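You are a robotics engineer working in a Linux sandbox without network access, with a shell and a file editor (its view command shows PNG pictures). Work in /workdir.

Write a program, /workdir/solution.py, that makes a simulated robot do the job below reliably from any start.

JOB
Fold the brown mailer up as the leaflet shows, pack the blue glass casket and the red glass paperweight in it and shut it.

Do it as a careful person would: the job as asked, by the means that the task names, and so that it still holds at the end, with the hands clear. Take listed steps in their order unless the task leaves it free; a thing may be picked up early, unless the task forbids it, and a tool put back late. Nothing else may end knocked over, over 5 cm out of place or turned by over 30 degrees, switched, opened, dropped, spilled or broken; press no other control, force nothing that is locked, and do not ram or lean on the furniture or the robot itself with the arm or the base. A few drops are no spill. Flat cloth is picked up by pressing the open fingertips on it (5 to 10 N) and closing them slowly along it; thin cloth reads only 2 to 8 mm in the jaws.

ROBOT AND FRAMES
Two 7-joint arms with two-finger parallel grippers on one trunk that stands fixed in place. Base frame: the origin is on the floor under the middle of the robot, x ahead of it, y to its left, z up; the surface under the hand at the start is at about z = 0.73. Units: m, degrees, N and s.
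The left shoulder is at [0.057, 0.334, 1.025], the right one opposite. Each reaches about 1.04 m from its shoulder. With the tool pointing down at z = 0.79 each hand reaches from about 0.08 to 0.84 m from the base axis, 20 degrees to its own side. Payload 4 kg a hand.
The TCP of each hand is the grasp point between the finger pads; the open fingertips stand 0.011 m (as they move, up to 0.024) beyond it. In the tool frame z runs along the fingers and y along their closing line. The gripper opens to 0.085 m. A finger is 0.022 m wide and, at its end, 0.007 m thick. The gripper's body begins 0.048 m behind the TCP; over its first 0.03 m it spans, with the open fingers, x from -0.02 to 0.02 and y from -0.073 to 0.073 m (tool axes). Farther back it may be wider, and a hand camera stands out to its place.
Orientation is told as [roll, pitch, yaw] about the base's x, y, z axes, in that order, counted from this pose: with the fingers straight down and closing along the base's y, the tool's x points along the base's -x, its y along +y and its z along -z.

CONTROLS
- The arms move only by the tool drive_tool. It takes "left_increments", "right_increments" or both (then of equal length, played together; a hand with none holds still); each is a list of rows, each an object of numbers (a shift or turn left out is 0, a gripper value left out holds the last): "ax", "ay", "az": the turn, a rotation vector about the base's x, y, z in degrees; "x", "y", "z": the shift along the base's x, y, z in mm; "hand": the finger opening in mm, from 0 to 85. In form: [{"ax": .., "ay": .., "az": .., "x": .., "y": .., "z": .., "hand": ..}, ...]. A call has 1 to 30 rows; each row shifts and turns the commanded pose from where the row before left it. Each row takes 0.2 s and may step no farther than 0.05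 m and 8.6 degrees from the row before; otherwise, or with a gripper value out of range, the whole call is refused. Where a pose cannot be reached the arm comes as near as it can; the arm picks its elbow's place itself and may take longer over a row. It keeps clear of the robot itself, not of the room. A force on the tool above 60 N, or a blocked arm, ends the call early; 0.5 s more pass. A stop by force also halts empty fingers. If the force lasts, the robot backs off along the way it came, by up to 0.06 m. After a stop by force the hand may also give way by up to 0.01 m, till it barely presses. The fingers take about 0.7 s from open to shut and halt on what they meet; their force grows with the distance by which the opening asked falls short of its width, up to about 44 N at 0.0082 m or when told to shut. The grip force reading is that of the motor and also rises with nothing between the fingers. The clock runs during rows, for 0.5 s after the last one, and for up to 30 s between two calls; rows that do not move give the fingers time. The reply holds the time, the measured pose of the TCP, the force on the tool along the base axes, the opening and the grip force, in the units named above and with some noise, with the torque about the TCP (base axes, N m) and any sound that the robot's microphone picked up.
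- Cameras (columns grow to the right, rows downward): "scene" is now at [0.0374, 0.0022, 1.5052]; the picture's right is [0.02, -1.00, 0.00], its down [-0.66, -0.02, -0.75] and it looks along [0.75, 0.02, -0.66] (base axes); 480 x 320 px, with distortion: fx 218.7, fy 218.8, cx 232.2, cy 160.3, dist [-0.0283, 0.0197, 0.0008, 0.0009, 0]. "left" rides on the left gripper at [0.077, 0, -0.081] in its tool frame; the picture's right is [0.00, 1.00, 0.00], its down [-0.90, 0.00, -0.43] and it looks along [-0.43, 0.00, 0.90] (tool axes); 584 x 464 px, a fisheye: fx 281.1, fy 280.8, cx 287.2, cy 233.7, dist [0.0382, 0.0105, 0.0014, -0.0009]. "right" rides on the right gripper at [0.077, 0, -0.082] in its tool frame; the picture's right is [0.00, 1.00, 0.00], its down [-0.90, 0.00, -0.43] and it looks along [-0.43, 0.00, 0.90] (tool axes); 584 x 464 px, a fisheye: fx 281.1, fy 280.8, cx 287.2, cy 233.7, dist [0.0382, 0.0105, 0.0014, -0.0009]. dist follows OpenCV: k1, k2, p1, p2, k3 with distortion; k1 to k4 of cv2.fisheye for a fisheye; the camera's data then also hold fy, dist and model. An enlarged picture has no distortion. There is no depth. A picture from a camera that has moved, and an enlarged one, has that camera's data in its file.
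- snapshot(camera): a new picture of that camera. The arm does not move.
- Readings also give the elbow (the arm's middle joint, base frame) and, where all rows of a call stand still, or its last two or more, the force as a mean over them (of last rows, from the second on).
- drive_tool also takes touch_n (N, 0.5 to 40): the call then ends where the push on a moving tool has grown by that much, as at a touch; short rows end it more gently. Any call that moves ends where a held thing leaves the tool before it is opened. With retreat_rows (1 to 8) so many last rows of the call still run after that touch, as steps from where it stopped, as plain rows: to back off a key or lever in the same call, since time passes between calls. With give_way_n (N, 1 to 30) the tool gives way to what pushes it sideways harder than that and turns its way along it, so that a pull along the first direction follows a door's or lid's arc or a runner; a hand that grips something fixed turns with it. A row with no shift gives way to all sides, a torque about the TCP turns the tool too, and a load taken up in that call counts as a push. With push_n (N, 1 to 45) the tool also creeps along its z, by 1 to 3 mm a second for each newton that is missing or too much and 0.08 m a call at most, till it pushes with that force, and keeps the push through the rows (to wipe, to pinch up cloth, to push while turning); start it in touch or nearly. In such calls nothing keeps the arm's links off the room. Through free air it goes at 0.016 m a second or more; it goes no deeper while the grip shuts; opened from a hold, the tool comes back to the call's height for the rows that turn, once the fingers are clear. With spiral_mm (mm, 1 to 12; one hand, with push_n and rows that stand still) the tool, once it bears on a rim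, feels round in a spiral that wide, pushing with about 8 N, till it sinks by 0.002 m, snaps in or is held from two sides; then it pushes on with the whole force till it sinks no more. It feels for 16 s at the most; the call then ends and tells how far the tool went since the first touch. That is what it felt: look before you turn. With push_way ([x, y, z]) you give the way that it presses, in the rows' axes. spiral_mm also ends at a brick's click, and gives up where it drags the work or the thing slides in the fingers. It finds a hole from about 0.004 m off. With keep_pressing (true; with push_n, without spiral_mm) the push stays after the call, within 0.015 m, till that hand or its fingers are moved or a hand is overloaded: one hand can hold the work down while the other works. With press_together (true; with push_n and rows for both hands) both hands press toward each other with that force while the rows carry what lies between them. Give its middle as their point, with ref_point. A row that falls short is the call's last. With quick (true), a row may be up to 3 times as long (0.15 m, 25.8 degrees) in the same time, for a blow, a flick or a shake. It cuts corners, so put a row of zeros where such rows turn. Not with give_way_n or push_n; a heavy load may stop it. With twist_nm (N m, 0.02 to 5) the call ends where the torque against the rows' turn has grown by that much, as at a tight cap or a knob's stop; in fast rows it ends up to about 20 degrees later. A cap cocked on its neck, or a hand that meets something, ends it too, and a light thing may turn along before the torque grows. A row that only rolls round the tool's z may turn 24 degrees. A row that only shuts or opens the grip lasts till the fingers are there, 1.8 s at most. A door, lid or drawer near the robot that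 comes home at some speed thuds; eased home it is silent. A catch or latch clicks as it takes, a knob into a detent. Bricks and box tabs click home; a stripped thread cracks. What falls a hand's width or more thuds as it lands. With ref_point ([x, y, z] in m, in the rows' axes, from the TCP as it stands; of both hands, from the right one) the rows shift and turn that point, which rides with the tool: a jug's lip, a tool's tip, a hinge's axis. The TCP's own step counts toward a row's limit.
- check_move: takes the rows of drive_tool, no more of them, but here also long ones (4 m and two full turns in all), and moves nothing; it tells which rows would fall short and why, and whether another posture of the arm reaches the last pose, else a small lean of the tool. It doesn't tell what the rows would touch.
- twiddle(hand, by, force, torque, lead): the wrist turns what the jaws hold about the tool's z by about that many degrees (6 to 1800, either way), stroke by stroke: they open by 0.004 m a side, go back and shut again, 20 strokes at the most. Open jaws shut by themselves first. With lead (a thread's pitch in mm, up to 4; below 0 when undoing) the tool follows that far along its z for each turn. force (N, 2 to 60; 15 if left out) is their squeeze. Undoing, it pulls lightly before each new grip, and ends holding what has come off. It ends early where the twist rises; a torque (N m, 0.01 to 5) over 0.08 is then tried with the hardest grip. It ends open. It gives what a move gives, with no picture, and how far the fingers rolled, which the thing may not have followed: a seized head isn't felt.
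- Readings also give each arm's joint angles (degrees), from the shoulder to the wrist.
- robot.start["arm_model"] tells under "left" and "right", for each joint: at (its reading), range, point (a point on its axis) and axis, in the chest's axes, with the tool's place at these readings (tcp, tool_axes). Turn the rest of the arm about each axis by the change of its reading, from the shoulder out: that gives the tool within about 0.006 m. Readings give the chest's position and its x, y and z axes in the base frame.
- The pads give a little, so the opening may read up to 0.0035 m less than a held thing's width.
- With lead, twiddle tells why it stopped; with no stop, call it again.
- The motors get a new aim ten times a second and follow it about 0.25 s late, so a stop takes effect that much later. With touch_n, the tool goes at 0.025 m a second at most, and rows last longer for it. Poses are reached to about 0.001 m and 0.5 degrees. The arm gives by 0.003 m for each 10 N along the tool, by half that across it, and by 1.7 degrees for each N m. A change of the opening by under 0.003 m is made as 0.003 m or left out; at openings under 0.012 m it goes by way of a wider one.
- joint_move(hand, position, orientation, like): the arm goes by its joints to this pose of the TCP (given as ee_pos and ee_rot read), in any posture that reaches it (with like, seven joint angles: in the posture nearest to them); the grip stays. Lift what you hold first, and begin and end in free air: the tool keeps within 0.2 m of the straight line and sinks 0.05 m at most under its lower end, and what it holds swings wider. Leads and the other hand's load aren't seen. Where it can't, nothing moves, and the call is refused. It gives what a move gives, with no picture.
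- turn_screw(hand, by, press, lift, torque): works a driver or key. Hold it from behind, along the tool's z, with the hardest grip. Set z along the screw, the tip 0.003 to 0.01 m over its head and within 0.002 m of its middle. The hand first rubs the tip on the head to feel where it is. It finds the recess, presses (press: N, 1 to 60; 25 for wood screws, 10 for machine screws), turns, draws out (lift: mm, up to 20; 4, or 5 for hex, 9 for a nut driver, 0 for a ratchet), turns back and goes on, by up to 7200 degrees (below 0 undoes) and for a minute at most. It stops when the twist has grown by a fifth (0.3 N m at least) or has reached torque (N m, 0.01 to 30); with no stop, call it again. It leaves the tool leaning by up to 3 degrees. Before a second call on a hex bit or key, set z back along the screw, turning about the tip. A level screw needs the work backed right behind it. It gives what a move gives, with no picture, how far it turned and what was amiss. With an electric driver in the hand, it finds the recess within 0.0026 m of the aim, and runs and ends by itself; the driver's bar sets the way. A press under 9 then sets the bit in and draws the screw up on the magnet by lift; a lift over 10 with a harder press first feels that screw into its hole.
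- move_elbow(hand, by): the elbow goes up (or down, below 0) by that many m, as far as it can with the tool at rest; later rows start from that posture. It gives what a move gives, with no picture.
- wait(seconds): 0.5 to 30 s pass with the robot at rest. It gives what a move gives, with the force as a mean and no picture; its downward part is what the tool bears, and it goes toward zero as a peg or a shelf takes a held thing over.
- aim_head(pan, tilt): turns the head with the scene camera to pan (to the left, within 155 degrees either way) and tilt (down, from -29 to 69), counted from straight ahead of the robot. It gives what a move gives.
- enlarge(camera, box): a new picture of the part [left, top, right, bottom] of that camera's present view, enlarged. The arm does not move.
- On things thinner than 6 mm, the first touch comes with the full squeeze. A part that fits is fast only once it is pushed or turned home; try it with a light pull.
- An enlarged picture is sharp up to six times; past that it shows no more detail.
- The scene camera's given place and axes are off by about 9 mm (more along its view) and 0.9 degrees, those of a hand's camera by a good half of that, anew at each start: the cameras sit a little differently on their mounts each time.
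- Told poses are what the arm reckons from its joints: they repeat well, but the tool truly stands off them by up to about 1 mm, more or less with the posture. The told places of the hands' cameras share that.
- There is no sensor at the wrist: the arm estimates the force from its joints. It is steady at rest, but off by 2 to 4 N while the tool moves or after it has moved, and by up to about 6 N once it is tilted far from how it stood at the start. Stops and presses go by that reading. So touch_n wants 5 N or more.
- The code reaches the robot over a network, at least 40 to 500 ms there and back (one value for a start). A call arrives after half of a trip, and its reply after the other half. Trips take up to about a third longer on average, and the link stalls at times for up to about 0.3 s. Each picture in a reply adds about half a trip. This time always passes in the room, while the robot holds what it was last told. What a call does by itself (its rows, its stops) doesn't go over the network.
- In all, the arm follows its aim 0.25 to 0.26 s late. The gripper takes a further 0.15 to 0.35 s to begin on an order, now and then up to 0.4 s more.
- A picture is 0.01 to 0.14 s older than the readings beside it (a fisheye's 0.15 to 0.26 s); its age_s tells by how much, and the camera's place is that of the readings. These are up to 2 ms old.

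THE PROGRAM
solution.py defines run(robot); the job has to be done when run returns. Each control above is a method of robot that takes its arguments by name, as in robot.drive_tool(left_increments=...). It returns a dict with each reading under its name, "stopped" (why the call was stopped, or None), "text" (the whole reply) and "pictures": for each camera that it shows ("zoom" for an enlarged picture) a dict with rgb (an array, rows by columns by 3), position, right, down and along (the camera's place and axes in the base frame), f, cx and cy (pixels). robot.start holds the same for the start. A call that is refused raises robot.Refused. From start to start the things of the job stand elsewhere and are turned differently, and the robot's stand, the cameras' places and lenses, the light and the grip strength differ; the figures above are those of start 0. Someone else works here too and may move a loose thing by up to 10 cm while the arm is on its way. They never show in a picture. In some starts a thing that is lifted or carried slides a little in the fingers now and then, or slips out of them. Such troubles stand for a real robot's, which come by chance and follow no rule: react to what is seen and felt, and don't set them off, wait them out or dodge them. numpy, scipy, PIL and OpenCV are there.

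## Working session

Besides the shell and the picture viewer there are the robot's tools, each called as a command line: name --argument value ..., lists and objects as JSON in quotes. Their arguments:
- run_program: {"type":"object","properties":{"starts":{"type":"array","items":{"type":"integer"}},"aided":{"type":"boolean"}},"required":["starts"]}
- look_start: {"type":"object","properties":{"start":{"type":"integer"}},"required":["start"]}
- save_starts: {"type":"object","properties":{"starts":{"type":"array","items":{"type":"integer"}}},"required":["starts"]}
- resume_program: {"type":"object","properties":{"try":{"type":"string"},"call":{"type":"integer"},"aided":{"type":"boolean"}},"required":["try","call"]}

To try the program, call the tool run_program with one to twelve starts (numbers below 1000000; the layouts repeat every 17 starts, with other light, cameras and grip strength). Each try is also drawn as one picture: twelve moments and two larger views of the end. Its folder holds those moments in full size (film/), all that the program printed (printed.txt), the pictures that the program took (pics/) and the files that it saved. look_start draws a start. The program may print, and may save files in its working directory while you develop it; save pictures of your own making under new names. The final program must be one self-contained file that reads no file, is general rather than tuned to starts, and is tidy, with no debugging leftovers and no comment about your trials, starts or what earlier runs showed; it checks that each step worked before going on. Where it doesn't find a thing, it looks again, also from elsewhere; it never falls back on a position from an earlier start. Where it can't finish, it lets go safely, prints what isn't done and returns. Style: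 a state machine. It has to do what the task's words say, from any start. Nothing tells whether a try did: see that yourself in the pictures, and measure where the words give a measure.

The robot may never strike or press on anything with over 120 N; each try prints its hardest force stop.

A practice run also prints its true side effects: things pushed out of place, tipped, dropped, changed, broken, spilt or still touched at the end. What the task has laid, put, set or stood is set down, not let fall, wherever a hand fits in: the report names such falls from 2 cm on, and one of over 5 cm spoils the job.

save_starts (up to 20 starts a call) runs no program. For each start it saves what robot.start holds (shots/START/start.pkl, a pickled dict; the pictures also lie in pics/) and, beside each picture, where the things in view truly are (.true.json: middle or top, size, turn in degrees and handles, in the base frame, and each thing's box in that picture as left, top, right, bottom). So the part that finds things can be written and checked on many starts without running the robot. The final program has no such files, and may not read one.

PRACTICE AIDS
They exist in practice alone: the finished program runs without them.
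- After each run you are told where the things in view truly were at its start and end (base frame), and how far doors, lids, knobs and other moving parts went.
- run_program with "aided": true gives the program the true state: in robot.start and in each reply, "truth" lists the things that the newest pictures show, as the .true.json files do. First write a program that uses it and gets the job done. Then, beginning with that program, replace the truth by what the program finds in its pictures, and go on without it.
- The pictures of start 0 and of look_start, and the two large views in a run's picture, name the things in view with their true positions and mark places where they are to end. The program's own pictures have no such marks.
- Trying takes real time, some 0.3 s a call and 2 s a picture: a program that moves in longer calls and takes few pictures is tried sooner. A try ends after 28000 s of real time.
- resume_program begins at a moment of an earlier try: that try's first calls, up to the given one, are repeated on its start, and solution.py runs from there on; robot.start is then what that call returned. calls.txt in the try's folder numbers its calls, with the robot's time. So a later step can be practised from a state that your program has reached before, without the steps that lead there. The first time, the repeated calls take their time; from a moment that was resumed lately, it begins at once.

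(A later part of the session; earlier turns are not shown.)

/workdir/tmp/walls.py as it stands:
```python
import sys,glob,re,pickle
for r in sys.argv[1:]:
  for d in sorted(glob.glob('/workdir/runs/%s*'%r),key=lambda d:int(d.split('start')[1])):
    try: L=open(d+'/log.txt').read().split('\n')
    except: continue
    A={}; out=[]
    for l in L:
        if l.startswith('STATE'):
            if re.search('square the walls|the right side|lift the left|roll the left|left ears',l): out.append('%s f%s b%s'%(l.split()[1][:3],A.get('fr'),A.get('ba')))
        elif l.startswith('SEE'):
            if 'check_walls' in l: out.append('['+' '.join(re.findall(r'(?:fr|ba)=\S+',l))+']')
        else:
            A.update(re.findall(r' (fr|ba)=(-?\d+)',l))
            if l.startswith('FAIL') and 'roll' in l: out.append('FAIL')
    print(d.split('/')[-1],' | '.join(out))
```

```bash
cd /workdir && python3 tmp/sum.py 072 2>&1 | head -80
```

```text
072_start26 | last shut the lid call 680 try 1 | err p90 [1.2 1.3 0.7] max [1.7 1.6 0.9] qmin 0.81 | The mailer is folded, packed and s
   c560 fold the right wing check_wing_in ('a pose is out of reach')
   c619 fold the left wing check_wing_in ('a pose is out of reach')
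   c652 fold the left wing fold_wing ('a pose is out of reach')
072_start31 | last shut the lid call 638 try 1 | err p90 [2.1 2.1 1.6] max [4.  3.5 1.8] qmin 0.7 | The mailer is folded, packed and s
072_start42 | last shut the lid call 696 try 2 | err p90 [2.7 1.5 0.9] max [4.6 1.9 1.3] qmin 0.67 | The mailer is folded, packed and s
   c486 pack the casket pack ('the blue glass casket has moved')
   c486 pack the casket check_packed ('the blue glass casket is not in its place')
   c649 shut the lid check_shut ('the lid did not stay shut')
072_start43 | last shut the lid call 623 try 1 | err p90 [1.5 0.8 0.8] max [2.3 1.3 1. ] qmin 0.81 | The mailer is folded, packed and s
072_start114 | last shut the lid call 627 try 1 | err p90 [2.9 2.7 1.5] max [4.4 3.1 1.7] qmin 0.67 | The mailer is folded, packed and s
   c30 lay the blank square check_square ('the blank does not yet lie square')
072_start115 | last shut the lid call 618 try 1 | err p90 [1.5 1.8 0.6] max [3.7 2.4 0.9] qmin 0.78 | The mailer is folded, packed and s
072_start116 | last shut the lid call 630 try 1 | err p90 [2.1 1.9 1.5] max [2.9 3.7 1.7] qmin 0.73 | The mailer is folded, packed and s
072_start120 | last shut the lid call 622 try 1 | err p90 [3.6 1.2 0.9] max [7.6 1.7 1.5] qmin 0.7 | The mailer is folded, packed and s
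   SEE 46 grab_wall:1196 at [535.8 213.1 -86.6] moved [9.4 2.  0. ] err [ 1.8  1.1 -0.6] n=352 q=0.73 
```

```bash
cd /workdir && python3 tmp/walls.py 072 2>&1 | head -60; ls; cat src/mk.sh
```

```text
072_start26 fol f87 b86 | lif f81 b79 | squ f81 b79 | [ba=88/88 fr=88/88] | cre f88 b88 | rol f85 b86 | lif f87 b88 | rol f88 b88
072_start31 fol f87 b88 | lif f81 b80 | squ f81 b80 | [ba=87/86 fr=88/88] | cre f88 b86 | rol f86 b84 | lif f88 b88 | rol f88 b88
072_start42 fol f87 b86 | lif f80 b80 | squ f80 b80 | [ba=90/88 fr=88/88] | cre f88 b88 | rol f86 b86 | lif f88 b88 | rol f88 b88
072_start43 fol f87 b86 | lif f80 b78 | squ f80 b78 | [ba=89/88 fr=88/88] | cre f88 b89 | rol f88 b87 | lif f88 b87 | rol f88 b87
072_start114 fol f87 b88 | lif f79 b80 | squ f79 b80 | [ba=90/88 fr=88/88] | cre f88 b88 | rol f88 b86 | lif f88 b88 | rol f88 b88
072_start115 fol f87 b84 | lif f81 b79 | squ f81 b78 | [ba=87/86 fr=88/88] | cre f88 b86 | rol f85 b84 | lif f87 b87 | rol f87 b87
072_start116 fol f87 b87 | lif f81 b80 | squ f81 b80 | [ba=89/88 fr=87/88] | cre f88 b87 | rol f86 b86 | lif f88 b88 | rol f88 b88
072_start120 fol f87 b87 | lif f79 b79 | squ f79 b79 | [ba=88/87 fr=88/87] | cre f87 b87 | rol f87 b86 | lif f87 b88 | rol f87 b88
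__pycache__
dev
pics
runs
shots
solution.py
src
start0
tmp
#!/bin/bash
# mk.sh [final] ; env RESUME=state pkl, FIRST=state name, STOP=state name, HALT=1 (stop at first setback), EXTRA=file
cd /workdir/src; cat [a-f]_*.py > /workdir/solution.py
if [ "$1" != final ]; then
echo -e "\nSTOP_AT='$STOP'; RESUME='$RESUME'; FIRST='$FIRST'; HALT='$HALT'" >> /workdir/solution.py; cat z_dev.py $EXTRA >> /workdir/solution.py
fi
python3 -m py_compile /workdir/solution.py && echo built
```

```bash
cd /workdir && wc -l src/*.py && cat src/f_job.py
```

```text
   175 src/a_base.py
   193 src/b_view.py
   302 src/c_rig.py
   288 src/d_eyes.py
   159 src/e_poses.py
   742 src/f_job.py
    17 src/geo.py
    62 src/mock.py
    38 src/scan.py
    14 src/x_drop.py
    14 src/x_drop2.py
    15 src/x_hold.py
     9 src/x_miss.py
   109 src/z_dev.py
  2137 total

# ---------------------------------------------------------------- the job

class Job:
    """The steps of the job, each with the check that follows it."""

    def __init__(self, robot):
        self.rig = Rig(robot)
        self.eyes = Eyes(self.rig)
        self.layout = None
        self.holder = None
        self.carried = None
        self.ridge_gave = False
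        self.repeats = 0

    # -- moves that several steps share

    def hold(self, side, at, axes, brace, opening=0, height=130, via=(0, 0), force=26, level=0):
        """Pin a panel to the table with one hand, leaning a little against the push that is to come."""
        rig = self.rig
        spot = Pose(np.r_[at, level + corner_drop(axes)], axes, opening)
        if self.holder is None:
            self.approach(side, spot.moved(*via, height))
            rig.move(side, [spot.moved(*via, height), spot.moved(*np.multiply(via, .3), 70), spot.moved(0, 0, 30),
                            spot.moved(0, 0, 6)], 45)
            self.holder = side
        require(any(rig.bear_down(side, force - less, brace) for less in (0, 5, 9)), "the holding arm is blocked")
        require(rig.pose(side).tip[2] < spot.tip[2] + 9, "the holding hand did not come down on the panel")

    def unhold(self, shift=0):
        rig, side, self.holder = self.rig, self.holder, None
        rig.stop_pressing(side)
        rig.move(side, [rig.pose(side).backed(100).moved(0, shift, 0)], 45)
        self.step_aside(side)

    def step_aside(self, side):
        axes = mirrored(side, leaning(0, 10, [1, 0, 0]))
        self.rig.fly(side, Pose(np.array([side * 240, -50, 160.0]), axes, self.rig.asked[side]))

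    def approach(self, side, pose, *loose):
        """Go to a pose near the mailer and look once more from there, also at the named folds."""
        rig = self.rig
        for _ in range(3):
            rig.fly(side, pose)
            before = rig.frame.place
            self.eyes.settle(self.eyes.views(side), loose)
            rig.sync(side)
            if distance(rig.frame.place, before) < 22:
                return
            require(self.holder is None, "the mailer is not under the holding hand")
        raise Setback("the mailer keeps moving")

    def view_from_left_hand(self):
        """A picture straight down into the mailer; the hand then leaves the head's view free."""
        rig = self.rig
        above = Pose(np.array([-20, -70, 215.0]), leaning(-90, 10, [0, 1, 0]), rig.asked[LEFT])
        rig.rise(LEFT, 215)
        rig.fly(LEFT, above)
        view = self.eyes.hand_view(LEFT)
        rig.fly(LEFT, above.moved(-280, 0, 0))
        return view

    def inspect(self, spans, *views):
        return self.eyes.measure([*views, self.view_from_left_hand(), self.eyes.close_up()], spans)

    def pry(self, side, flap, bite=9):
        """Get under a flap's edge in two rounds and lift it to 45 degrees."""
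        rig, length, bite = self.rig, flap.length, bite + 2 * self.repeats
        self.approach(side, flap.nose(length + 10, 130, 10))
        rig.move(side, [flap.nose(length + 10, 20, 10)], 40)
        rig.move(side, [flap.nose(length + 10, -2, 10), flap.nose(length - 3, -2, 10)]
                 + [flap.at(angle, bite, 0, 10) for angle in (0, 2, 5, 9, 14, 20, 27, 35)], 8)
        rig.move(side, [flap.nose(length + 8, length * .55, 10), flap.nose(length + 8, 0)], 15)
        rig.move(side, [flap.nose(length - 2, 0)]
                 + [flap.at(angle, bite - 3, 10) for angle in (9, 14, 20, 27, 35, 45)], 8)

    def grab_wall(self, side):
        pose = wall_pinch(side, 36)
        self.approach(side, pose.backed(110))
        self.rig.move(side, [pose.backed(40), pose] + [pose.opened(0)] * 5, 25)
        require(4 < self.rig.width(side) < 14, "the side wall is not between the fingers")

    def release_wall(self, side):
        pose = wall_pinch(side, 36)
        self.rig.move(side, [pose] * 4 + [pose.backed(60), pose.backed(90).moved(side * 50, 0, 0)], 35)
        self.step_aside(side)

    def withdraw(self):
        """Set down what is carried, let go of the card and take both hands away, the holding one last."""
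        rig = self.rig

        def let_go(side):
            if side == self.holder:
                self.holder = None
                rig.stop_pressing(side)
            elif side == RIGHT and self.carried is not None:
                self.put_back()
            elif rig.width(side) > rig.asked[side] + 2:
                rig.move(side, [rig.pose(side).opened(min(85, rig.width(side) + 22))] * 4)

        def back_off(side):
            if rig.pose(side).tip[2] < 190:
                rig.move(side, [rig.pose(side).backed(80)], 25)

        def go_home(side):
            rig.rise(side)
            rig.home(side)

        for side in sorted(HAND, key=lambda side: side == self.holder):
            for action in (let_go, back_off, go_home):
                try:
                    rig.sync(side)
                    action(side)
                except Setback as setback:
                    print(f"while withdrawing: {setback}")

    # -- finding the blank and laying it square

    def survey(self):
        for side in HAND:
            self.rig.home(side)
        self.layout = None
        self.eyes.find_mailer()
        self.eyes.calibrate()
        self.layout = Layout(self.eyes.wide, self.rig.frame)

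    def check_survey(self):
        require(self.layout is not None, "the flat mailer has not been measured")

    def lay_square(self):
        """Push the blank toward a good place with a fingertip in each of two opposite notches of its outline."""
        rig, start = self.rig, self.rig.frame.place
        if self.layout.suits(start, 15):
            return
        way = [place for place in self.layout.way(start) if distance(place, start) < 180]

        def stroke(corner):
            """How many places of the way the hands can serve from these notches, and how nearly abreast."""
            slants = [abs(wrap(np.degrees(np.arctan2(*(about_z(yaw) @ [148 * corner[0], 69 * corner[1], 0])[:2]))))
                      for _, _, yaw in way]
            count = int(np.argmax(np.r_[slants, 180] > 68))
            return count, -max(slants[:count], default=0)

        corner = np.array(max(((u, v) for u in (-1, 1) for v in (-1, 1)), key=stroke))
        count = stroke(corner)[0]
        middle = way[count // 2]

        def cage(side, place, height, gap=7):
            outward = np.degrees(np.arctan2(*(middle[:2] - SHOULDER[side][:2])[::-1]))
            tip, axes = corner_cage(place, -side * corner, side, 90 * round((outward - middle[2]) / 90), gap)
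            return Pose(rig.frame.from_world(tip + UP * height), rig.frame.axes.T @ axes)

        rig.fly_both({side: cage(side, start, 130) for side in HAND})
        self.eyes.track(LEFT, RIGHT)
        if distance(rig.frame.place, start) < 25:
            shift = rig.frame.place - start
            way = [place + shift * (1 - i / len(way)) for i, place in enumerate(way[:count])]
            rig.sync(*HAND)
            rig.move_both({side: [cage(side, way[0], z) for z in (40, 12)] for side in HAND}, 40)
            rig.sync(*HAND)
            rig.move_both({side: [cage(side, way[0], 0)] * 3 for side in HAND}, 6)
            rig.move_both({side: [cage(side, place, 0, 2.5) for place in way + way[-1:]] for side in HAND}, 10)
            rig.move_both({side: [cage(side, way[-1], z) for z in (2, 10, 30, 200)] for side in HAND}, 45)
            rig.frame = Frame(*way[-1])
        for side in HAND:
            rig.home(side)

    def check_square(self):
        self.eyes.track()
        require(self.layout.suits(self.rig.frame.place, max(15, 5 * self.repeats - 10)),
                "the blank does not yet lie square")

    def measure_blank(self):
        """Correct the cameras once more if the blank now lies far from where that was done."""
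        if distance(self.rig.frame.place, self.eyes.calibrated_at) > 50:
            self.eyes.calibrate()

    def check_measured(self):
        self.eyes.track()
        require(self.layout.suits(self.rig.frame.place, 50), "the blank has been moved", "lay the blank square")
        require(self.eyes.calibrated_at.any(), "the cameras are not corrected")

    # -- front and back walls

    def lift_wing(self):
        """Stand the lid's left wing up a little, as a handle for raising the back wall."""
        rig, flap = self.rig, Flap((-77, 190), (-1, 0), 58, 1)
        self.hold(RIGHT, (25, 188), leaning(-40, 28, [.6, .8, 0]), (4, 0), force=21)
        self.pry(LEFT, flap)
        rig.move(LEFT, [flap.at(55, 5, 10), flap.at(62, 4, 11)], 8)
        rig.wait(4)
        rig.move(LEFT, [flap.at(50, 2, 10), flap.at(35, -4, 5), flap.nose(70, 70), flap.nose(150, 130)], 20)
        self.eyes.angles["wingL"] = 34
        self.unhold()

    def check_wing_up(self):
        wing = self.inspect({"wingL": (0, 60)})["wingL"]
        require(self.layout.suits(self.rig.frame.place, 50), "the blank has been moved", "lay the blank square")
        require(wing > 23, "the lid's wing stayed down")

    def raise_back(self):
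        rig, angles = self.rig, self.eyes.angles
        back, wing = angles.get("back", 0), angles["wingL"]

        def swing(angle):
            return wing_pinch(angle, np.interp(angle, [25, 95], [wing, wing - 10]), 33, 0)

        self.hold(RIGHT, (5, -15), leaning(-45, 27, [-.5, -1, 0]), (0, -2), height=90)
        self.approach(LEFT, wing_pinch(back, 35, 110, 34).moved(0, 0, 30))
        rig.move(LEFT, [wing_pinch(back, wing, out, opening) for out, opening in ((75, 34), (50, 34), (35, 22))], 15)
        rig.move(LEFT, [swing(back)] * 5)
        require(rig.width(LEFT) > 1, "the lid's wing is not between the fingers")
        rig.move(LEFT, [swing(angle) for angle in np.linspace(back, 96, 20)], 15)
        rig.wait(3)
        rig.move(LEFT, [swing(angle) for angle in (85, 75, 65, 54)] + [swing(54).opened(34)] * 4
                 + [swing(52).opened(34).backed(57)])
        self.eyes.angles.update(back=45, wingL=wing - 4)
        self.step_aside(LEFT)
        self.unhold()

    def check_back_up(self):
        angles = self.inspect({"back": (0, 80), "wingL": (0, 60)})
        require(angles["back"] > 38, "the back wall stayed down", None if angles["wingL"] > 20 else "lift a wing")

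    def raise_front(self):
        rig, flap = self.rig, Flap((32, -56.5), (0, -1), 68, 1)
        self.hold(LEFT, (30, 18), mirrored(LEFT, leaning(10, 25, [*cos_sin(10), 0])), (0, 5), via=(-10, -25))
        self.pry(RIGHT, flap, 13)
        rig.move(RIGHT, [flap.at(55, 5, 10), flap.at(65, 5, 11), flap.at(77, 5, 13), flap.at(90, 0, 16)], 8)
        rig.wait(2)
        rig.move(RIGHT, [flap.at(75, 0, 16), flap.at(55, 0, 14), flap.nose(55, 100),
                         flap.nose(55, 130).moved(170, 0, 0)], 25)
        rig.home(RIGHT)
        self.eyes.angles["front"] = 46
        self.unhold(-35)

    def check_front_up(self):
        require(self.inspect({"front": (0, 80)}, self.eyes.hand_view(LEFT))["front"] > 38, "the front wall stayed down")

    def hold_right_flap(self, brace):
        self.hold(RIGHT, (165, 0), leaning(0, 25, [1, 0, 0]), brace, opening=66, height=110)

    def set_back(self):
        """Bend the back wall far over, so that it springs back to upright."""
        rig, start = self.rig, behind_back_wall(36)
        self.hold_right_flap((0, -2))
        self.approach(LEFT, start.swung(20).moved(-120, -10, 50))
        rig.move(LEFT, [start.swung(14).moved(-110, 0, 25), start.swung(4).moved(-60, 0, 0), start,
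                        behind_back_wall(50)], 25)
        rig.move(LEFT, [behind_back_wall(angle) for angle in np.linspace(55, 163 + 3 * self.repeats, 22)], 15)
        rig.wait(6)
        rig.move(LEFT, [behind_back_wall(angle) for angle in (135, 120, 105, 90, 75)])
        rig.move(LEFT, [behind_back_wall(75).swung(10).moved(-110, 5, 30)], 40)
        self.eyes.angles.update({"back": 87, "back earL": -13, "back earR": -13})

    def check_back_set(self):
        angles = self.eyes.measure(self.eyes.views(LEFT), {"back": (40, 110), "wingL": (0, 50)})
        require(angles["back"] > 81, "the back wall does not stand")

    def flatten_wing(self):
        """Bend the wing that served as a handle flat again."""
        rig = self.rig

        def pinch(wing, out=35, opening=0):
            return wing_pinch(self.eyes.angles["back"], wing, out, opening).dipped(22)

        self.hold_right_flap((0, -2))
        self.approach(LEFT, pinch(32, 100, 44), "back", "wingL")
        wing = self.eyes.angles["wingL"]
        rig.move(LEFT, [pinch(wing, out, 44) for out in (60, 35)] + [pinch(wing)] * 5, 15)
        rig.move(LEFT, [pinch(angle) for angle in np.linspace(wing, -10 - 4 * self.repeats, 5)], 8)
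        rig.wait(4)
        rig.move(LEFT, [pinch(0)] + [pinch(0, 35, 34)] * 4 + [pinch(0, 90, 34)])
        self.eyes.angles["wingL"] = 2
        self.step_aside(LEFT)

    def check_wing_flat(self):
        require(self.inspect({"wingL": (-20, 50)})["wingL"] < 14, "the lid's wing is still bent")

    def set_front(self):
        rig, flap = self.rig, Flap((30, -56.5), (0, -1), 68, -1)

        def over(angle):
            return flap.at(angle, 0, 16, np.interp(angle, [90, 140], [0, -16]))

        self.hold_right_flap((0, 2))
        self.approach(LEFT, flap.nose(70, 130).moved(-100, 0, 0))
        rig.move(LEFT, [flap.nose(70, 110), flap.nose(66, 30)], 40)
        rig.move(LEFT, [over(angle) for angle in (66, 78, 90, 96, 108, 120, 135, 147, 158 + 4 * self.repeats)], 10)
        rig.wait(6)
        rig.move(LEFT, [over(angle) for angle in (135, 120, 105, 90, 75)] + [flap.nose(35, 90)], 12)
        self.eyes.angles.update({"front": 87, "front earL": -13, "front earR": -13})
        self.unhold()

    def check_front_set(self):
        require(self.inspect({"front": (40, 110)})["front"] > 81, "the front wall does not stand")

    # -- ears and side walls

    def hold_inside(self, side, brace):
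        self.hold(side, (0, -4), mirrored(side, leaning(-2, 25, [*cos_sin(-15), 0])), brace, via=(side * 10, -8))

    def fold_ears(self, side):
        rig = self.rig
        self.hold_inside(-side, (-side * 2, 0))
        for end in (BACK, FRONT):
            start = behind_ear(side, end, -22).moved(0, end * 16, 0)
            outside = start.swung(-side * 16 if end == BACK else 0)
            self.approach(side, outside.moved(side * 55, 0, 70))
            rig.move(side, [outside.moved(side * 45, 0, 15), start, behind_ear(side, end, -15)], 30)
            rig.move(side, [behind_ear(side, end, angle) for angle in range(0, 151, 15)], 10)
            rig.wait(4)
            clear = behind_ear(side, end, 90).moved(side * 18, 0, 0)
< truncated lines 329-459 >
...e(side, [ridge.moved(0, 0, 30)] * 4 + [ridge.moved(0, 0, 12)], 15)
        rig.sync(side)
        for depth in range(4, 25, 4):
            rig.move(side, [ridge.moved(0, 0, -depth)] * 2, 3)
            if rig.force(side)[2] > (20 if rig.clicks >= 2 else 30):
                break
        rig.move(side, [ridge.moved(0, 0, 30)], 10)

    def check_side_home(self, side):
        outer = "outer" + SUFFIX[side]
        if self.inspect({outer: (42, 90)})[outer] < 82:
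            self.eyes.angles.update(side_folds(side, self.eyes.angles[outer], 58, 60))
            raise Setback("the side wall sprang open", "square the walls" if side == RIGHT else "crease the left side")
        require(self.rig.clicks >= 2, "the inner wall's tabs did not click home")
        self.eyes.angles.update({**side_folds(side, 90, 92, 88), **{ear(side, end): 90 for end in WALL}})

    # -- packing

    def slide_box(self, place):
        self.grab_wall(RIGHT)
        self.rig.frame = Frame(*place)
        self.rig.move(RIGHT, [wall_pinch(RIGHT, 0)], 12, turn=3)
        self.release_wall(RIGHT)

    def draw_near(self):
        """Slide the box to where both arms reach it well."""
        self.eyes.angles.update(ERECTED)
        self.slide_box(self.layout.packing_place())

    def check_near(self):
        self.inspect({})
        require(distance(self.rig.frame.place, self.layout.packing_place()) < 25, "the box did not slide along")

    def pick_up(self, thing):
        """Take the thing across its width. Gives how far the hand leans about the fingers' closing line.

        A thing that has slipped from the fingers may lie in the box, or so near it that the box has to make room.
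        """
        rig = self.rig
        top, yaw = self.eyes.locate_thing(thing)
        tip = top - UP * (thing.height - 10)
        u = rig.frame.from_world(tip)[0]
        inside = u < 85
        if 85 <= u < 170:
            rig.rise(RIGHT, 180)
            self.slide_box(rig.frame.place + rig.frame.axes @ [max(u - 180, -75), 0, 0])
        tipped = rig.frame.axes @ tipped_at(u if inside else 0) @ rig.frame.axes.T

        def grip(yaw):
            needed = reaching(RIGHT, tip + UP * 60) @ about_z(yaw)[:, 1]
            lean = float(np.clip(np.degrees(np.arcsin(needed)), 8, 25))
            axes = tipped @ about_z(yaw) @ about_u(lean) @ tool_axes(DOWN, [0, -1, 0])
            tcp = tip - axes[:, 2] * tip_length(thing.width)
            joints = rig.arms[RIGHT].solve(HOME_JOINTS[RIGHT], tcp + UP * 60, axes)
            short = np.linalg.norm(rig.arms[RIGHT].forward(joints)[0] - tcp - UP * 60)
            strain = abs(wrap(yaw - rig.frame.place[2])) if inside else abs(wrap(joints[6])) + 20 * short
            return strain, lean, rig.pose_of(tcp, axes, thing.width)

        _, lean, pose = min(grip(yaw), grip(yaw + 180), key=lambda choice: choice[0])
        ready = pose.opened(thing.width + 12 if inside or self.repeats % 3 == 2 else 85)
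        rig.fly(RIGHT, ready.moved(0, 0, 80 if inside else 60))
        score, seen, _ = fit_thing(self.eyes.hand_view(RIGHT), thing, top)
        require(score > .08 and np.linalg.norm(seen - top) < 9, f"the {thing.name} has moved")
        rig.sync(RIGHT)
        rig.move(RIGHT, [ready.moved(0, 0, 35)], 25)
        blocked = rig.move(RIGHT, [ready.moved(0, 0, 4 if inside else 2)], 10, touch_n=10)
        require(not blocked, f"the fingers do not pass beside the {thing.name}")
        rig.move(RIGHT, [pose.opened(thing.width + 6)] * 3 + [pose.opened(thing.width - 12)] * 4)
        require(abs(rig.width(RIGHT) - thing.width) < 6, f"the {thing.name} is not between the fingers")
        self.carried = thing, rig.tcp_of(pose.opened(thing.width - 12))
        return lean

    def still_holding(self):
        return abs(self.rig.width(RIGHT) - self.carried[0].width) < 6

    def picked_at(self):
        thing, (tcp, axes) = self.carried
        return self.rig.pose_of(tcp, axes, thing.width - 12)

    def set_down(self, pose):
        """Lower the carried thing until it stands, and open the fingers just clear of it."""
        rig, thing = self.rig, self.carried[0]
        rig.move(RIGHT, [pose.moved(0, 0, 20), pose.moved(0, 0, -3)], 8, carrying=True, touch_n=9)
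        rig.sync(RIGHT)
        require(rig.pose(RIGHT).tip[2] < pose.tip[2] + 18, f"the {thing.name} does not go down")
        self.carried = None
        free = rig.pose(RIGHT).opened(thing.width + 6)
        rig.move(RIGHT, [free] * 5)
        rig.move(RIGHT, [free.backed(30), free.backed(100)], 25)

    def put_back(self):
        rig = self.rig
        if self.still_holding():
            rig.rise(RIGHT, 130)
            rig.fly(RIGHT, self.picked_at().moved(0, 0, 100), carrying=True)
            self.set_down(self.picked_at())
        self.carried = None

    def pack(self, thing):
        """Carry the thing low to the box, look at the box once more and set the thing down inside."""
        rig, side = self.rig, np.sign(thing.berth)
        lean = self.pick_up(thing)
        held, tipped = self.picked_at(), tipped_at(thing.berth)
        half = side * thing.width / 2
        goal = Pose(np.array([thing.berth - half, 4, 3.5]) + tipped @ [half, 0, 10],
                    tipped @ about_u(lean) @ tool_axes(DOWN, [0, -1, 0]), held.opening)
        over = goal.moved(-side * 8, -4, 88)
        if held.tip[0] < 85:
            rig.move(RIGHT, [held.backed(95)], 15, carrying=True)
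        else:
            rig.move(RIGHT, [held.moved(0, 0, 45)], 15, carrying=True)
            rig.fly(RIGHT, goal.swung(-25)._replace(tip=np.array([185, -40, 70.0])), carrying=True)
            self.eyes.track(RIGHT)
            rig.sync(RIGHT)
            rig.move(RIGHT, [over._replace(tip=np.array([u, v, 108.0])) for u, v in ((160, -25), (90, -8))], 20,
                     carrying=True)
        rig.move(RIGHT, [over], 20, carrying=True)
        require(self.still_holding(), f"the {thing.name} slipped out")
        self.set_down(goal)
        rig.move(RIGHT, [rig.pose(RIGHT)._replace(tip=np.array([230, -70, 150.0]))], 35)

    def check_packed(self, thing):
        """The thing has to lie in its part of the box and leave room along the walls for the lid's flaps."""
        view = self.view_from_left_hand()
        self.eyes.settle([view, self.eyes.close_up()])
        frame = self.rig.frame
        score, top, yaw = fit_thing(view, thing, frame.to_world([thing.berth, 4, CARD_THICKNESS + thing.height]))
        u, v, _ = frame.from_world(top)
        half_u, half_v, _ = abs(about_z(yaw - frame.place[2])) @ [thing.width / 2, thing.length / 2, 0]
        require(score > .05 and half_u - 78 < u < thing.limit - half_u and v - half_v > -52,
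                f"the {thing.name} is not in its place")

    # -- the lid

    def fold_tuck(self):
        rig = self.rig
        rig.rise(RIGHT, 150)
        rig.fly(RIGHT, Pose(np.array([280, 0, 260.0]), leaning(0, 30, [0, 1, 0])))
        self.grab_wall(LEFT)
        start = self.eyes.angles.get("tuck", 0)
        self.approach(RIGHT, tuck_pinch(start, 40).backed(110))
        rig.move(RIGHT, [tuck_pinch(start, 40).backed(40), tuck_pinch(start, 40)] + [tuck_pinch(start, 0)] * 5, 25)
        rig.move(RIGHT, [tuck_pinch(angle, 0) for angle in np.linspace(start, 98, 20)])
        rig.wait(3)
        rig.move(RIGHT, [tuck_pinch(angle, 0) for angle in (88, 78, 68, 60)] + [tuck_pinch(60, 34)] * 4
                 + [tuck_pinch(60, 34).backed(70)])
        self.eyes.angles["tuck"] = 55
        self.release_wall(LEFT)

    def check_tuck(self):
        require(self.eyes.measure(self.eyes.views(RIGHT), {"tuck": (0, 90)})["tuck"] > 40, "the tuck is not folded")

    def fold_wing(self, side):
        rig, start = self.rig, behind_wing(side, -5).moved(0, 10, 0)
        self.grab_wall(-side)
        self.approach(side, start.swung(-side * 16).moved(side * 70, 0, 20))
        rig.move(side, [start], 30)
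        rig.move(side, [behind_wing(side, angle) for angle in np.linspace(0, 156 + 4 * self.repeats, 17)], 10)
        rig.wait(4)
        clear = behind_wing(side, 90).moved(side * 18, 0, 0)
        rig.move(side, [behind_wing(side, angle) for angle in (135, 120, 105, 90)]
                 + [clear, clear.moved(side * 75, 0, 20)], 25)
        self.eyes.angles["wing" + SUFFIX[side]] = 90
        self.release_wall(-side)
        self.step_aside(side)

    def check_wing_in(self, side):
        wing = "wing" + SUFFIX[side]
        require(self.inspect({wing: (0, 104)})[wing] > 80, "the lid's wing still stands out")

    def hold_rim(self, side):
        """Press on a side wall's top from outside, where the lid and its wing pass clear of the fingers."""
        self.hold(side, (side * 84, -25), mirrored(side, leaning(0, 80, [0, 1, 0])), None, height=90,
                  via=(side * 40, 0), force=18, level=70)

    def lid_ajar(self):
        """Whether the lid hangs half shut with its tuck outside the box."""
        return 12 < self.eyes.angles.get("lid", 0) < 66

    def stand_lid(self):
        """Bend a lid that hangs ajar back to upright."""
        if not self.lid_ajar():
            return
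        rig, lid, tuck = self.rig, self.eyes.angles["lid"], self.eyes.angles["tuck"]
        self.hold_rim(LEFT)
        start = under_tuck(lid, tuck).moved(0, 0, -9)
        self.approach(RIGHT, start.moved(120, 0, 30))
        rig.move(RIGHT, [start.moved(60, 0, 0), start], 20)
        swing = [under_tuck(angle, min(tuck, 50)) for angle in np.linspace(lid, -.7 * lid, 20)]
        rig.move(RIGHT, swing, 10)
        rig.wait(4)
        clear = under_tuck(15, 50)
        rig.move(RIGHT, swing[:10:-1] + [clear, clear.moved(120, 0, 0)], 15)
        self.eyes.angles["lid"] = 0
        self.step_aside(RIGHT)
        self.unhold()

    def measure_lid(self):
        """The lid's angle, also from low at the side, where a lid that is nearly shut still stands out."""
        self.rig.rise(RIGHT, 150)
        self.rig.fly(RIGHT, Pose(np.array([230, -40, 130.0]), leaning(0, 55, [0, 1, 0])))
        return self.inspect({"lid": (-18, 94), "tuck": (22, 102)}, self.eyes.hand_view(RIGHT))["lid"]

    def check_lid_up(self):
        if self.repeats:
            self.measure_lid()
        require(not self.lid_ajar(), "the lid hangs ajar")

    def lead_tuck_in(self, lid):
        """Hold the tuck bent in with one finger and lead the lid down with the other."""
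        rig, start = self.rig, astride_lid(lid, self.eyes.angles["tuck"] - 4, 70).moved(0, 8, 0)
        self.approach(LEFT, start.moved(0, 0, 50))
        rig.move(LEFT, [start, astride_lid(lid, 72, 66), astride_lid(lid, 85, 62), astride_lid(lid, 100, 52),
                        astride_lid(lid, 108)], 8)
        rig.move(LEFT, [astride_lid(angle, 112, 44) for angle in range(5, 41, 5) if angle > lid], 5)
        tuck = 122 + 3 * self.repeats
        opening = astride_lid(57, tuck).opening
        rig.move(LEFT, [astride_lid(45, tuck, opening)] * 4, 5)
        blocked = rig.move(LEFT, [astride_lid(angle, tuck, opening) for angle in (50, 55, 60, 64, 67)], 5, touch_n=12)
        require(not blocked, "the tuck does not pass inside the front wall")
        rig.move(LEFT, [astride_lid(70, 113), astride_lid(73, 111)] + [on_lid(73, 8, 48)] * 3, 5)

    def shut_lid(self):
        rig, lid = self.rig, self.eyes.angles.get("lid", 0)
        self.hold_rim(RIGHT)
        rig.rise(LEFT, 280)
        if lid <= 12:
            self.lead_tuck_in(lid)
        else:
            self.approach(LEFT, on_lid(lid).moved(0, 0, 70))
        rig.move(LEFT, [on_lid(73)] * 3 + [on_lid(angle) for angle in (76, 80, 85, 90, 93, 96)], 5)
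        rig.wait(5 + 8 * self.repeats)
        rig.move(LEFT, [on_lid(90).moved(0, 0, 60)], 8)
        self.eyes.angles.update(lid=90, tuck=90)
        self.unhold()

    def check_shut(self):
        require(self.measure_lid() >= 85, "the lid did not stay shut", "stand the lid up")


# ---------------------------------------------------------------- the state machine

State = namedtuple("State", "step check subject tries", defaults=[(), 4])
STATES = {
    "find the mailer": State(Job.survey, Job.check_survey),
    "lay the blank square": State(Job.lay_square, Job.check_square, tries=12),
    "measure the blank": State(Job.measure_blank, Job.check_measured),
    "lift a wing": State(Job.lift_wing, Job.check_wing_up),
    "raise the back wall": State(Job.raise_back, Job.check_back_up),
    "raise the front wall": State(Job.raise_front, Job.check_front_up),
    "set the back wall": State(Job.set_back, Job.check_back_set),
    "flatten the wing": State(Job.flatten_wing, Job.check_wing_flat),
    "set the front wall": State(Job.set_front, Job.check_front_set),
    "fold the left ears": State(Job.fold_ears, Job.check_ears, (LEFT,)),
    "fold the right ears": State(Job.fold_ears, Job.check_ears, (RIGHT,)),
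    "lift the right side": State(Job.lift_side, Job.check_side_up, (RIGHT,)),
    "square the walls": State(Job.square_walls, Job.check_walls, tries=7),
    "crease the right side": State(Job.crease_top, Job.check_crease, (RIGHT,), 6),
    "roll the right side in": State(Job.roll_in, Job.check_side_home, (RIGHT,)),
    "lift the left side": State(Job.lift_side, Job.check_side_up, (LEFT,)),
    "crease the left side": State(Job.crease_top, Job.check_crease, (LEFT,), 6),
    "roll the left side in": State(Job.roll_in, Job.check_side_home, (LEFT,)),
    "draw the box near": State(Job.draw_near, Job.check_near),
    "pack the casket": State(Job.pack, Job.check_packed, (CASKET,), 7),
    "pack the paperweight": State(Job.pack, Job.check_packed, (PAPERWEIGHT,), 7),
    "fold the tuck": State(Job.fold_tuck, Job.check_tuck),
    "fold the right wing": State(Job.fold_wing, Job.check_wing_in, (RIGHT,)),
    "fold the left wing": State(Job.fold_wing, Job.check_wing_in, (LEFT,)),
    "stand the lid up": State(Job.stand_lid, Job.check_lid_up, tries=6),
    "shut the lid": State(Job.shut_lid, Job.check_shut),
}


def attempt(job, name, action):
    """Do a state's step or its check. Gives the setback, if there was one, once the hands are withdrawn."""
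    try:
        action(job, *STATES[name].subject)
        return None
    except Setback as error:
        setback = error
    except (ValueError, IndexError) as error:
        setback = Setback(f"a measurement makes no sense ({error})")
    print(f"{name}: {setback}")
    job.withdraw()
    return setback


def run(robot):
    job, names, entered = Job(robot), list(STATES), Counter()
    following = dict(zip(names, names[1:]))
    name = names[0]
    while name and entered[name] < STATES[name].tries:
        job.repeats = entered[name]
        entered[name] += 1
        attempt(job, name, STATES[name].step)
        setback = attempt(job, name, STATES[name].check)
        name = (setback.back_to or name) if setback else following.get(name)
    job.withdraw()
    print("Not done: " + ", ".join(names[names.index(name):]) if name else "The mailer is folded, packed and shut.")
```

```bash
cd /workdir && ls runs | tail -12; grep -h "SEE.*check_shut" runs/072_start*/log.txt | cut -c1-330
```

```text
068_start122
068_start123
070_start115
071_start115
072_start114
072_start115
072_start116
072_start120
072_start26
072_start31
072_start42
072_start43
SEE 73 check_shut:1798 at [472.9 135.3 -87.8] moved [-0.  -0.2  0.5] err [-2.1 -1.7 -0.8] n=800 q=0.86 li=95/91 tu=82/88
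SEE 71 check_shut:1798 at [536.6 150.6 -87.9] moved [-3.4 -0.4 -0.5] err [-2.4 -1.4  0.1] n=405 q=0.93 li=88/91 tu=82/88
SEE 71 check_shut:1798 at [474.  130.8 -89.2] moved [-1.2 -0.3 -1.4] err [-1.  -0.2 -1.2] n=740 q=0.81 li=94/91 tu=81/88
SEE 71 check_shut:1798 at [529.  131.9 -90.1] moved [-3.  -0.3 -0.2] err [-3.  -0.1 -0.1] n=350 q=0.85 li=87/91 tu=81/88
SEE 74 check_shut:1798 at [477.5 158.2 -81.7] moved [-0.4  0.3 -0.5] err [ 0.5 -0.8  0.3] n=685 q=0.84 li=94/91 tu=82/88
SEE 71 check_shut:1798 at [474.7 126.3 -89.1] moved [-0.3 -0.  -0.5] err [-1.3 -1.7 -1.1] n=421 q=0.80 li=94/91 tu=81/88
SEE 75 check_shut:1798 at [480.4 170.  -82.2] moved [-2.4 -0.   0.2] err [-1.6 -1.  -0.2] n=286 q=0.83 li=76/91 tu=73/88
SEE 79 check_shut:1798 at [480.8 170.6 -82.2] moved [ 1.5 -0.1  0.4] err [-1.2 -1.4 -0.2] n=300 q=0.87 li=94/91 tu=83/88
SEE 71 check_shut:1798 at [478.2 160.  -80.9] moved [-0.7 -0.1 -0.5] err [-0.8  0.   0.1] n=682 q=0.87 li=94/91 tu=82/88
```

```bash
cd /workdir && cat src/c_rig.py
```

```text
# ---------------------------------------------------------------- arms and hands

SHOULDER = {LEFT: np.array([57, 334, 1025.0]), RIGHT: np.array([57, -334, 1025.0])}
HOME = {LEFT: (400, 540, 1000), RIGHT: (380, -400, 1000)}
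HOME_JOINTS = {LEFT: [-30, 20, 0, 90, 0, 70, 0], RIGHT: [10, 20, 0, 90, 0, 70, 0]}
TOOL_AT_REST = np.diag([-1.0, 1, -1])
TIP_TO_WRIST, WRIST_REACH = 333, 690


def tip_length(opening):
    """How far the fingertips stand beyond the TCP; they swing on links as the gripper closes."""
    return 11 + np.sqrt(57.1 ** 2 - (opening / 2 - 5.5) ** 2) - np.sqrt(57.1 ** 2 - 37 ** 2)


def tool_axes(fingers, camera):
    """Tool axes with the fingers pointing one way and the camera's side facing as near as may be another."""
    z = unit(fingers)
    x = unit(np.asarray(camera) - z * (z @ camera))
    return np.c_[x, np.cross(z, x), z]


def leaning(azimuth, lean, camera):
    """Tool axes of a hand that points down with its wrist leaning toward an azimuth."""
    return tool_axes(about_z(azimuth) @ about_v(lean) @ DOWN, camera)


def mirrored(side, axes):
    """The right hand's axes as they are, or mirrored for the left hand."""
    return np.diag([side, 1, 1]) @ axes @ np.diag([1, side, 1])


def corner_drop(axes):
    """How far the lowest corner of the closed fingertips lies below their middle."""
    return 11 * abs(axes[2, 0]) + 7 * abs(axes[2, 1])


def reaching(side, point, beyond=TIP_TO_WRIST, least=0):
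    """The most upright direction of the fingers from which the arm reaches a point in the base frame."""
    inward = unit((SHOULDER[side] - point) * [1, 1, 0])
    for lean in range(least, 60, 2):
        c, s = cos_sin(lean)
        fingers = DOWN * c - inward * s
        if np.linalg.norm(point - fingers * beyond - SHOULDER[side]) < WRIST_REACH:
            break
    return fingers


class Pose(namedtuple("Pose", "tip axes opening", defaults=[0])):
    """The point between the fingertips, the tool's axes and the opening, in the mailer's frame."""

    def moved(self, *shift):
        return self._replace(tip=np.add(self.tip, shift))

    def backed(self, length):
        return self._replace(tip=self.tip - self.axes[:, 2] * length)

    def swung(self, angle):
        return self._replace(axes=about_z(angle) @ self.axes)

    def dipped(self, angle):
        """Turned about the closing line, with the wrist going toward the camera's side."""
        return self._replace(axes=self.axes @ about_v(-angle))

    def opened(self, opening):
        return self._replace(opening=opening)


class Arm:
    """Kinematics of one arm in the base frame."""

    def __init__(self, start, side):
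        model, chest = start["arm_model"][HAND[side]], np.array(start["chest axes"])
        self.at, self.limits = np.array(model["at"]), np.array(model["range"]).T + [[2], [-2]]
        self.points = (model["point"] @ chest + start["chest position"]) * 1000
        self.pivots = unit(model["axis"] @ chest)
        self.tcp = (model["tcp"] @ chest + start["chest position"]) * 1000
        self.axes = Rotation.from_matrix((model["tool_axes"] @ chest).T).as_matrix()

    def forward(self, joints):
        turn, shift, points, pivots = np.eye(3), np.zeros(3), [], []
        for point, pivot, angle in zip(self.points, self.pivots, joints - self.at):
            points.append(turn @ point + shift)
            pivots.append(turn @ pivot)
            step = turned(pivot * angle)
            turn, shift = turn @ step, shift + turn @ (point - step @ point)
        return turn @ self.tcp + shift, turn @ self.axes, np.array(points), np.array(pivots)

    def solve(self, joints, tcp, axes):
        """Joint angles for a pose, found from the given ones; the last joint may wind without end."""
        joints, (low, high) = np.array(joints, float), self.limits.copy()
        low[6], high[6] = -720, 720
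        for _ in range(60):
            now, now_axes, points, pivots = self.forward(joints)
            error = np.r_[(tcp - now) / 300, Rotation.from_matrix(axes @ now_axes.T).as_rotvec()]
            if np.linalg.norm(error) < 2e-3:
                break
            jacobian = np.r_[np.cross(pivots, now - points).T / 300, pivots.T]
            inverse = jacobian.T @ np.linalg.inv(jacobian @ jacobian.T + 1e-3 * np.eye(6))
            ease = -np.sign(joints) * np.maximum(0, abs(joints) - high + 12) * [0, .5, 0, 0, .5, .5, 0]
            ease[2] = -.02 * joints[2]
            step = np.degrees(inverse @ error) + (np.eye(7) - inverse @ jacobian) @ ease
            joints = np.clip(joints + step * min(1, 15 / (abs(step).max() + 1e-9)), low, high)
        return joints


class Rig:
    """Both hands, moved through poses that are given in the mailer's frame."""

    def __init__(self, robot):
        self.robot, self.reading = robot, robot.start
        self.arms = {side: Arm(robot.start, side) for side in HAND}
        self.frame = Frame(0, 0, 0)
        self.aim = {side: self.tcp(side) for side in HAND}
        self.asked = {side: self.width(side) for side in HAND}
        self.braced = {}
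        self.clicks = 0

    def call(self, control, **arguments):
        try:
            reply = getattr(self.robot, control)(**arguments)
        except self.robot.Refused as refusal:
            raise Setback(str(refusal)) from refusal
        if "left_ee_pos" in reply:
            self.reading = reply
        self.clicks += sum(line.count("click") for line in reply["text"].splitlines() if "heard" in line)
        return reply

    def read(self, side, name):
        return np.array(self.reading[f"{HAND[side]}_{name}"])

    def width(self, side):
        return float(self.read(side, "gripper_width")) * 1000

    def force(self, side):
        return self.read(side, "ft_force") @ self.frame.axes

    def tcp(self, side):
        turn = Rotation.from_euler("xyz", self.read(side, "ee_rot"), degrees=True)
        return self.read(side, "ee_pos") * 1000, turn.as_matrix() @ TOOL_AT_REST

    def pose_of(self, tcp, axes, opening):
        return Pose(self.frame.from_world(tcp + axes[:, 2] * tip_length(opening)), self.frame.axes.T @ axes, opening)

    def tcp_of(self, pose):
        axes = self.frame.axes @ pose.axes
        return self.frame.to_world(pose.tip) - axes[:, 2] * tip_length(pose.opening), axes

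    def pose(self, side):
        return self.pose_of(*self.tcp(side), max(self.asked[side], 0))

    def sync(self, *sides):
        """Count further moves from where the hands really are."""
        self.aim.update({side: self.tcp(side) for side in sides})

    def wait(self, seconds):
        self.call("wait", seconds=seconds)

    def rows(self, paths, step, turn):
        """Rows for drive_tool along the paths, and for each row the index of the pose that it heads for."""
        rows, heading = {side: [] for side in paths}, []
        for i, poses in enumerate(zip(*paths.values())):
            legs = {}
            for side, pose in zip(paths, poses):
                (tcp, axes), (new_tcp, new_axes) = self.aim[side], self.tcp_of(pose)
                legs[side] = np.r_[new_tcp - tcp, Rotation.from_matrix(new_axes @ axes.T).as_rotvec(degrees=True)]
                self.aim[side] = new_tcp, new_axes
            count = max(int(max(np.linalg.norm(leg[:3]) / step, np.linalg.norm(leg[3:]) / turn)) + 1
                        for leg in legs.values())
            heading += [i] * count
            for side, pose in zip(paths, poses):
                row = dict(zip(("x", "y", "z", "ax", "ay", "az"), (legs[side] / count).tolist()))
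                if abs(pose.opening - self.asked[side]) > .5:
                    row["hand"] = self.asked[side] = float(np.clip(pose.opening, 0, 85))
                rows[side] += [row] * count
        return rows, heading

    def play(self, rows, slack, options):
        """Send rows, going on past those that fall short by slack in all. Gives why and in which row it ended."""
        done = missed = 0
        while done < len(next(iter(rows.values()))):
            batch = {f"{HAND[side]}_increments": rows[side][done:done + 30] for side in rows}
            reply = self.call("drive_tool", **batch, **options)
            if reply["stopped"]:
                row = re.search(r"row (\d+)", reply["stopped"])
                return reply["stopped"], done + (int(row[1]) - 1 if row else 0)
            short = re.search(r"row (\d+):[^;]*; short by ([\d.]+) m and ([\d.]+) degrees", reply["text"])
            missed += max(float(short[2]) * 1000, float(short[3])) if short else 0
            if missed > slack or "out of reach" in reply["text"] and not short:
                return "a pose is out of reach", done
            done += int(short[1]) if short else 30
        return None, done

    def move_both(self, paths, step=20, turn=7, slack=10, carrying=False, **options):
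        """Drive hands along paths of equal length. Tells whether a touch that was asked for ended the move."""
        for _ in range(8):
            rows, heading = self.rows(paths, step, turn)
            reason, row = self.play(rows, slack, options)
            if reason is None:
                return False
            self.sync(*paths)
            self.asked.update(dict.fromkeys(paths, -1))
            if "changed by" in reason and "touch_n" in options:
                return True
            if carrying or "left the tool" not in reason:
                break
            paths = {side: path[heading[row]:] for side, path in paths.items()}
        raise Setback(reason)

    def move(self, side, path, step=20, **options):
        return self.move_both({side: list(path)}, step, **options)

    def route(self, side, goal):
        """The straight way to a pose.

        The hand rolls on the half that is farther from the mailer, the way round that keeps its last joint in range.
        """
        (tcp, axes), (new_tcp, new_axes) = self.aim[side], self.tcp_of(goal)
        swing = unit(np.cross(axes[:, 2], new_axes[:, 2])) * np.degrees(
            np.arccos(np.clip(axes[:, 2] @ new_axes[:, 2], -1, 1)))
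        rest = (turned(swing) @ axes).T @ new_axes
        roll = np.degrees(np.arctan2(rest[1, 0], rest[0, 0]))

        steps = np.arange(1, 9) / 8
        nearing = np.linalg.norm(new_tcp - self.frame.origin) < np.linalg.norm(tcp - self.frame.origin)
        rolled = np.clip(2 * steps - (not nearing), 0, 1)

        def way(roll):
            return [(tcp + (new_tcp - tcp) * t, turned(swing * t) @ axes @ about_z(roll * share))
                    for t, share in zip(steps, rolled)]

        def winding(roll):
            joints = self.read(side, "joint angles")
            for target in way(roll):
                joints = self.arms[side].solve(joints, *target)
            return abs(joints[6])

        if winding(roll) > 150:
            roll = min(roll, roll - 360 * np.sign(roll), key=winding)
        return [self.pose_of(*target, goal.opening) for target in way(roll)]

    def fly_both(self, goals, **options):
        """Go through free air, and end with the elbows up, where they are clear of each other and the room."""
        for _ in range(2):
            self.sync(*goals)
            self.move_both({side: self.route(side, goal) for side, goal in goals.items()}, 45, 8.4, 80, **options)
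            for side in goals:
                if abs(self.read(side, "joint angles")[2]) > 25:
                    self.call("move_elbow", hand=HAND[side], by=.4)
            off = max(max(np.linalg.norm(self.tcp(side)[0] - self.aim[side][0]),
                          abs(self.tcp(side)[1] - self.aim[side][1]).max() * 100) for side in goals)
            if off < 8:
                return
        require(off < 40, "a pose is out of reach")

    def fly(self, side, goal, **options):
        self.fly_both({side: goal}, **options)

    def home(self, side):
        """Go by the joints to a place beside the work, in a posture that leaves the view free."""
        def go():
            return self.call("joint_move", hand=HAND[side], position=[x / 1000 for x in HOME[side]],
                             orientation=[0, 0, 180], like=HOME_JOINTS[side])["stopped"]

        if np.linalg.norm(self.tcp(side)[0] - HOME[side]) > 10:
            try:
                stopped = go()
            except Setback:  # from higher up there is more room for the way
                self.rise(side, self.pose(side).tip[2] + 100)
                stopped = go()
            require(not stopped, stopped)
        self.sync(side)

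    def rise(self, side, height=260):
        """Go straight up, clear of the mailer."""
        self.sync(side)
        pose = self.pose(side)
        if pose.tip[2] < height - 20:
            self.move(side, [pose.moved(0, 0, height - pose.tip[2])], 45)

    def press(self, side, force, rows, shift=(0, 0)):
        """Push down with a force and keep pushing, shifting sideways in the first three rows. Tells if that held."""
        self.braced[side] = self.braced.get(side, 0) + np.r_[shift, 0]
        x, y, _ = (self.frame.axes @ np.r_[shift, 0] / 3).tolist()
        increments = {f"{HAND[side]}_increments": [{"x": x, "y": y}] * 3 + [{"x": 0}] * (rows - 3)}
        reply = self.call("drive_tool", **increments, push_n=force, push_way=[0, 0, -1], keep_pressing=True)
        self.sync(side)
        if reply["stopped"]:
            del self.braced[side]
        return not reply["stopped"]

    def bear_down(self, side, force, brace):
        """Press, then shift the hand's aim until the sideways force on it is brace, if given. Tells if that held."""
        return ((side in self.braced or self.press(side, force, 8))
                and (brace is None or self.press(side, force, 6, (self.force(side)[:2] - brace) / 1.3)))

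    def stop_pressing(self, side):
        """Lift a pressing hand, taking back its sideways shift as the push fades so that it drags nothing."""
        self.sync(side)
        eased = self.pose(side).moved(*(UP * 18 - self.braced.pop(side, 0)))
        self.move(side, [eased, eased.moved(0, 0, 16)], 11)
        self.sync(side)
```

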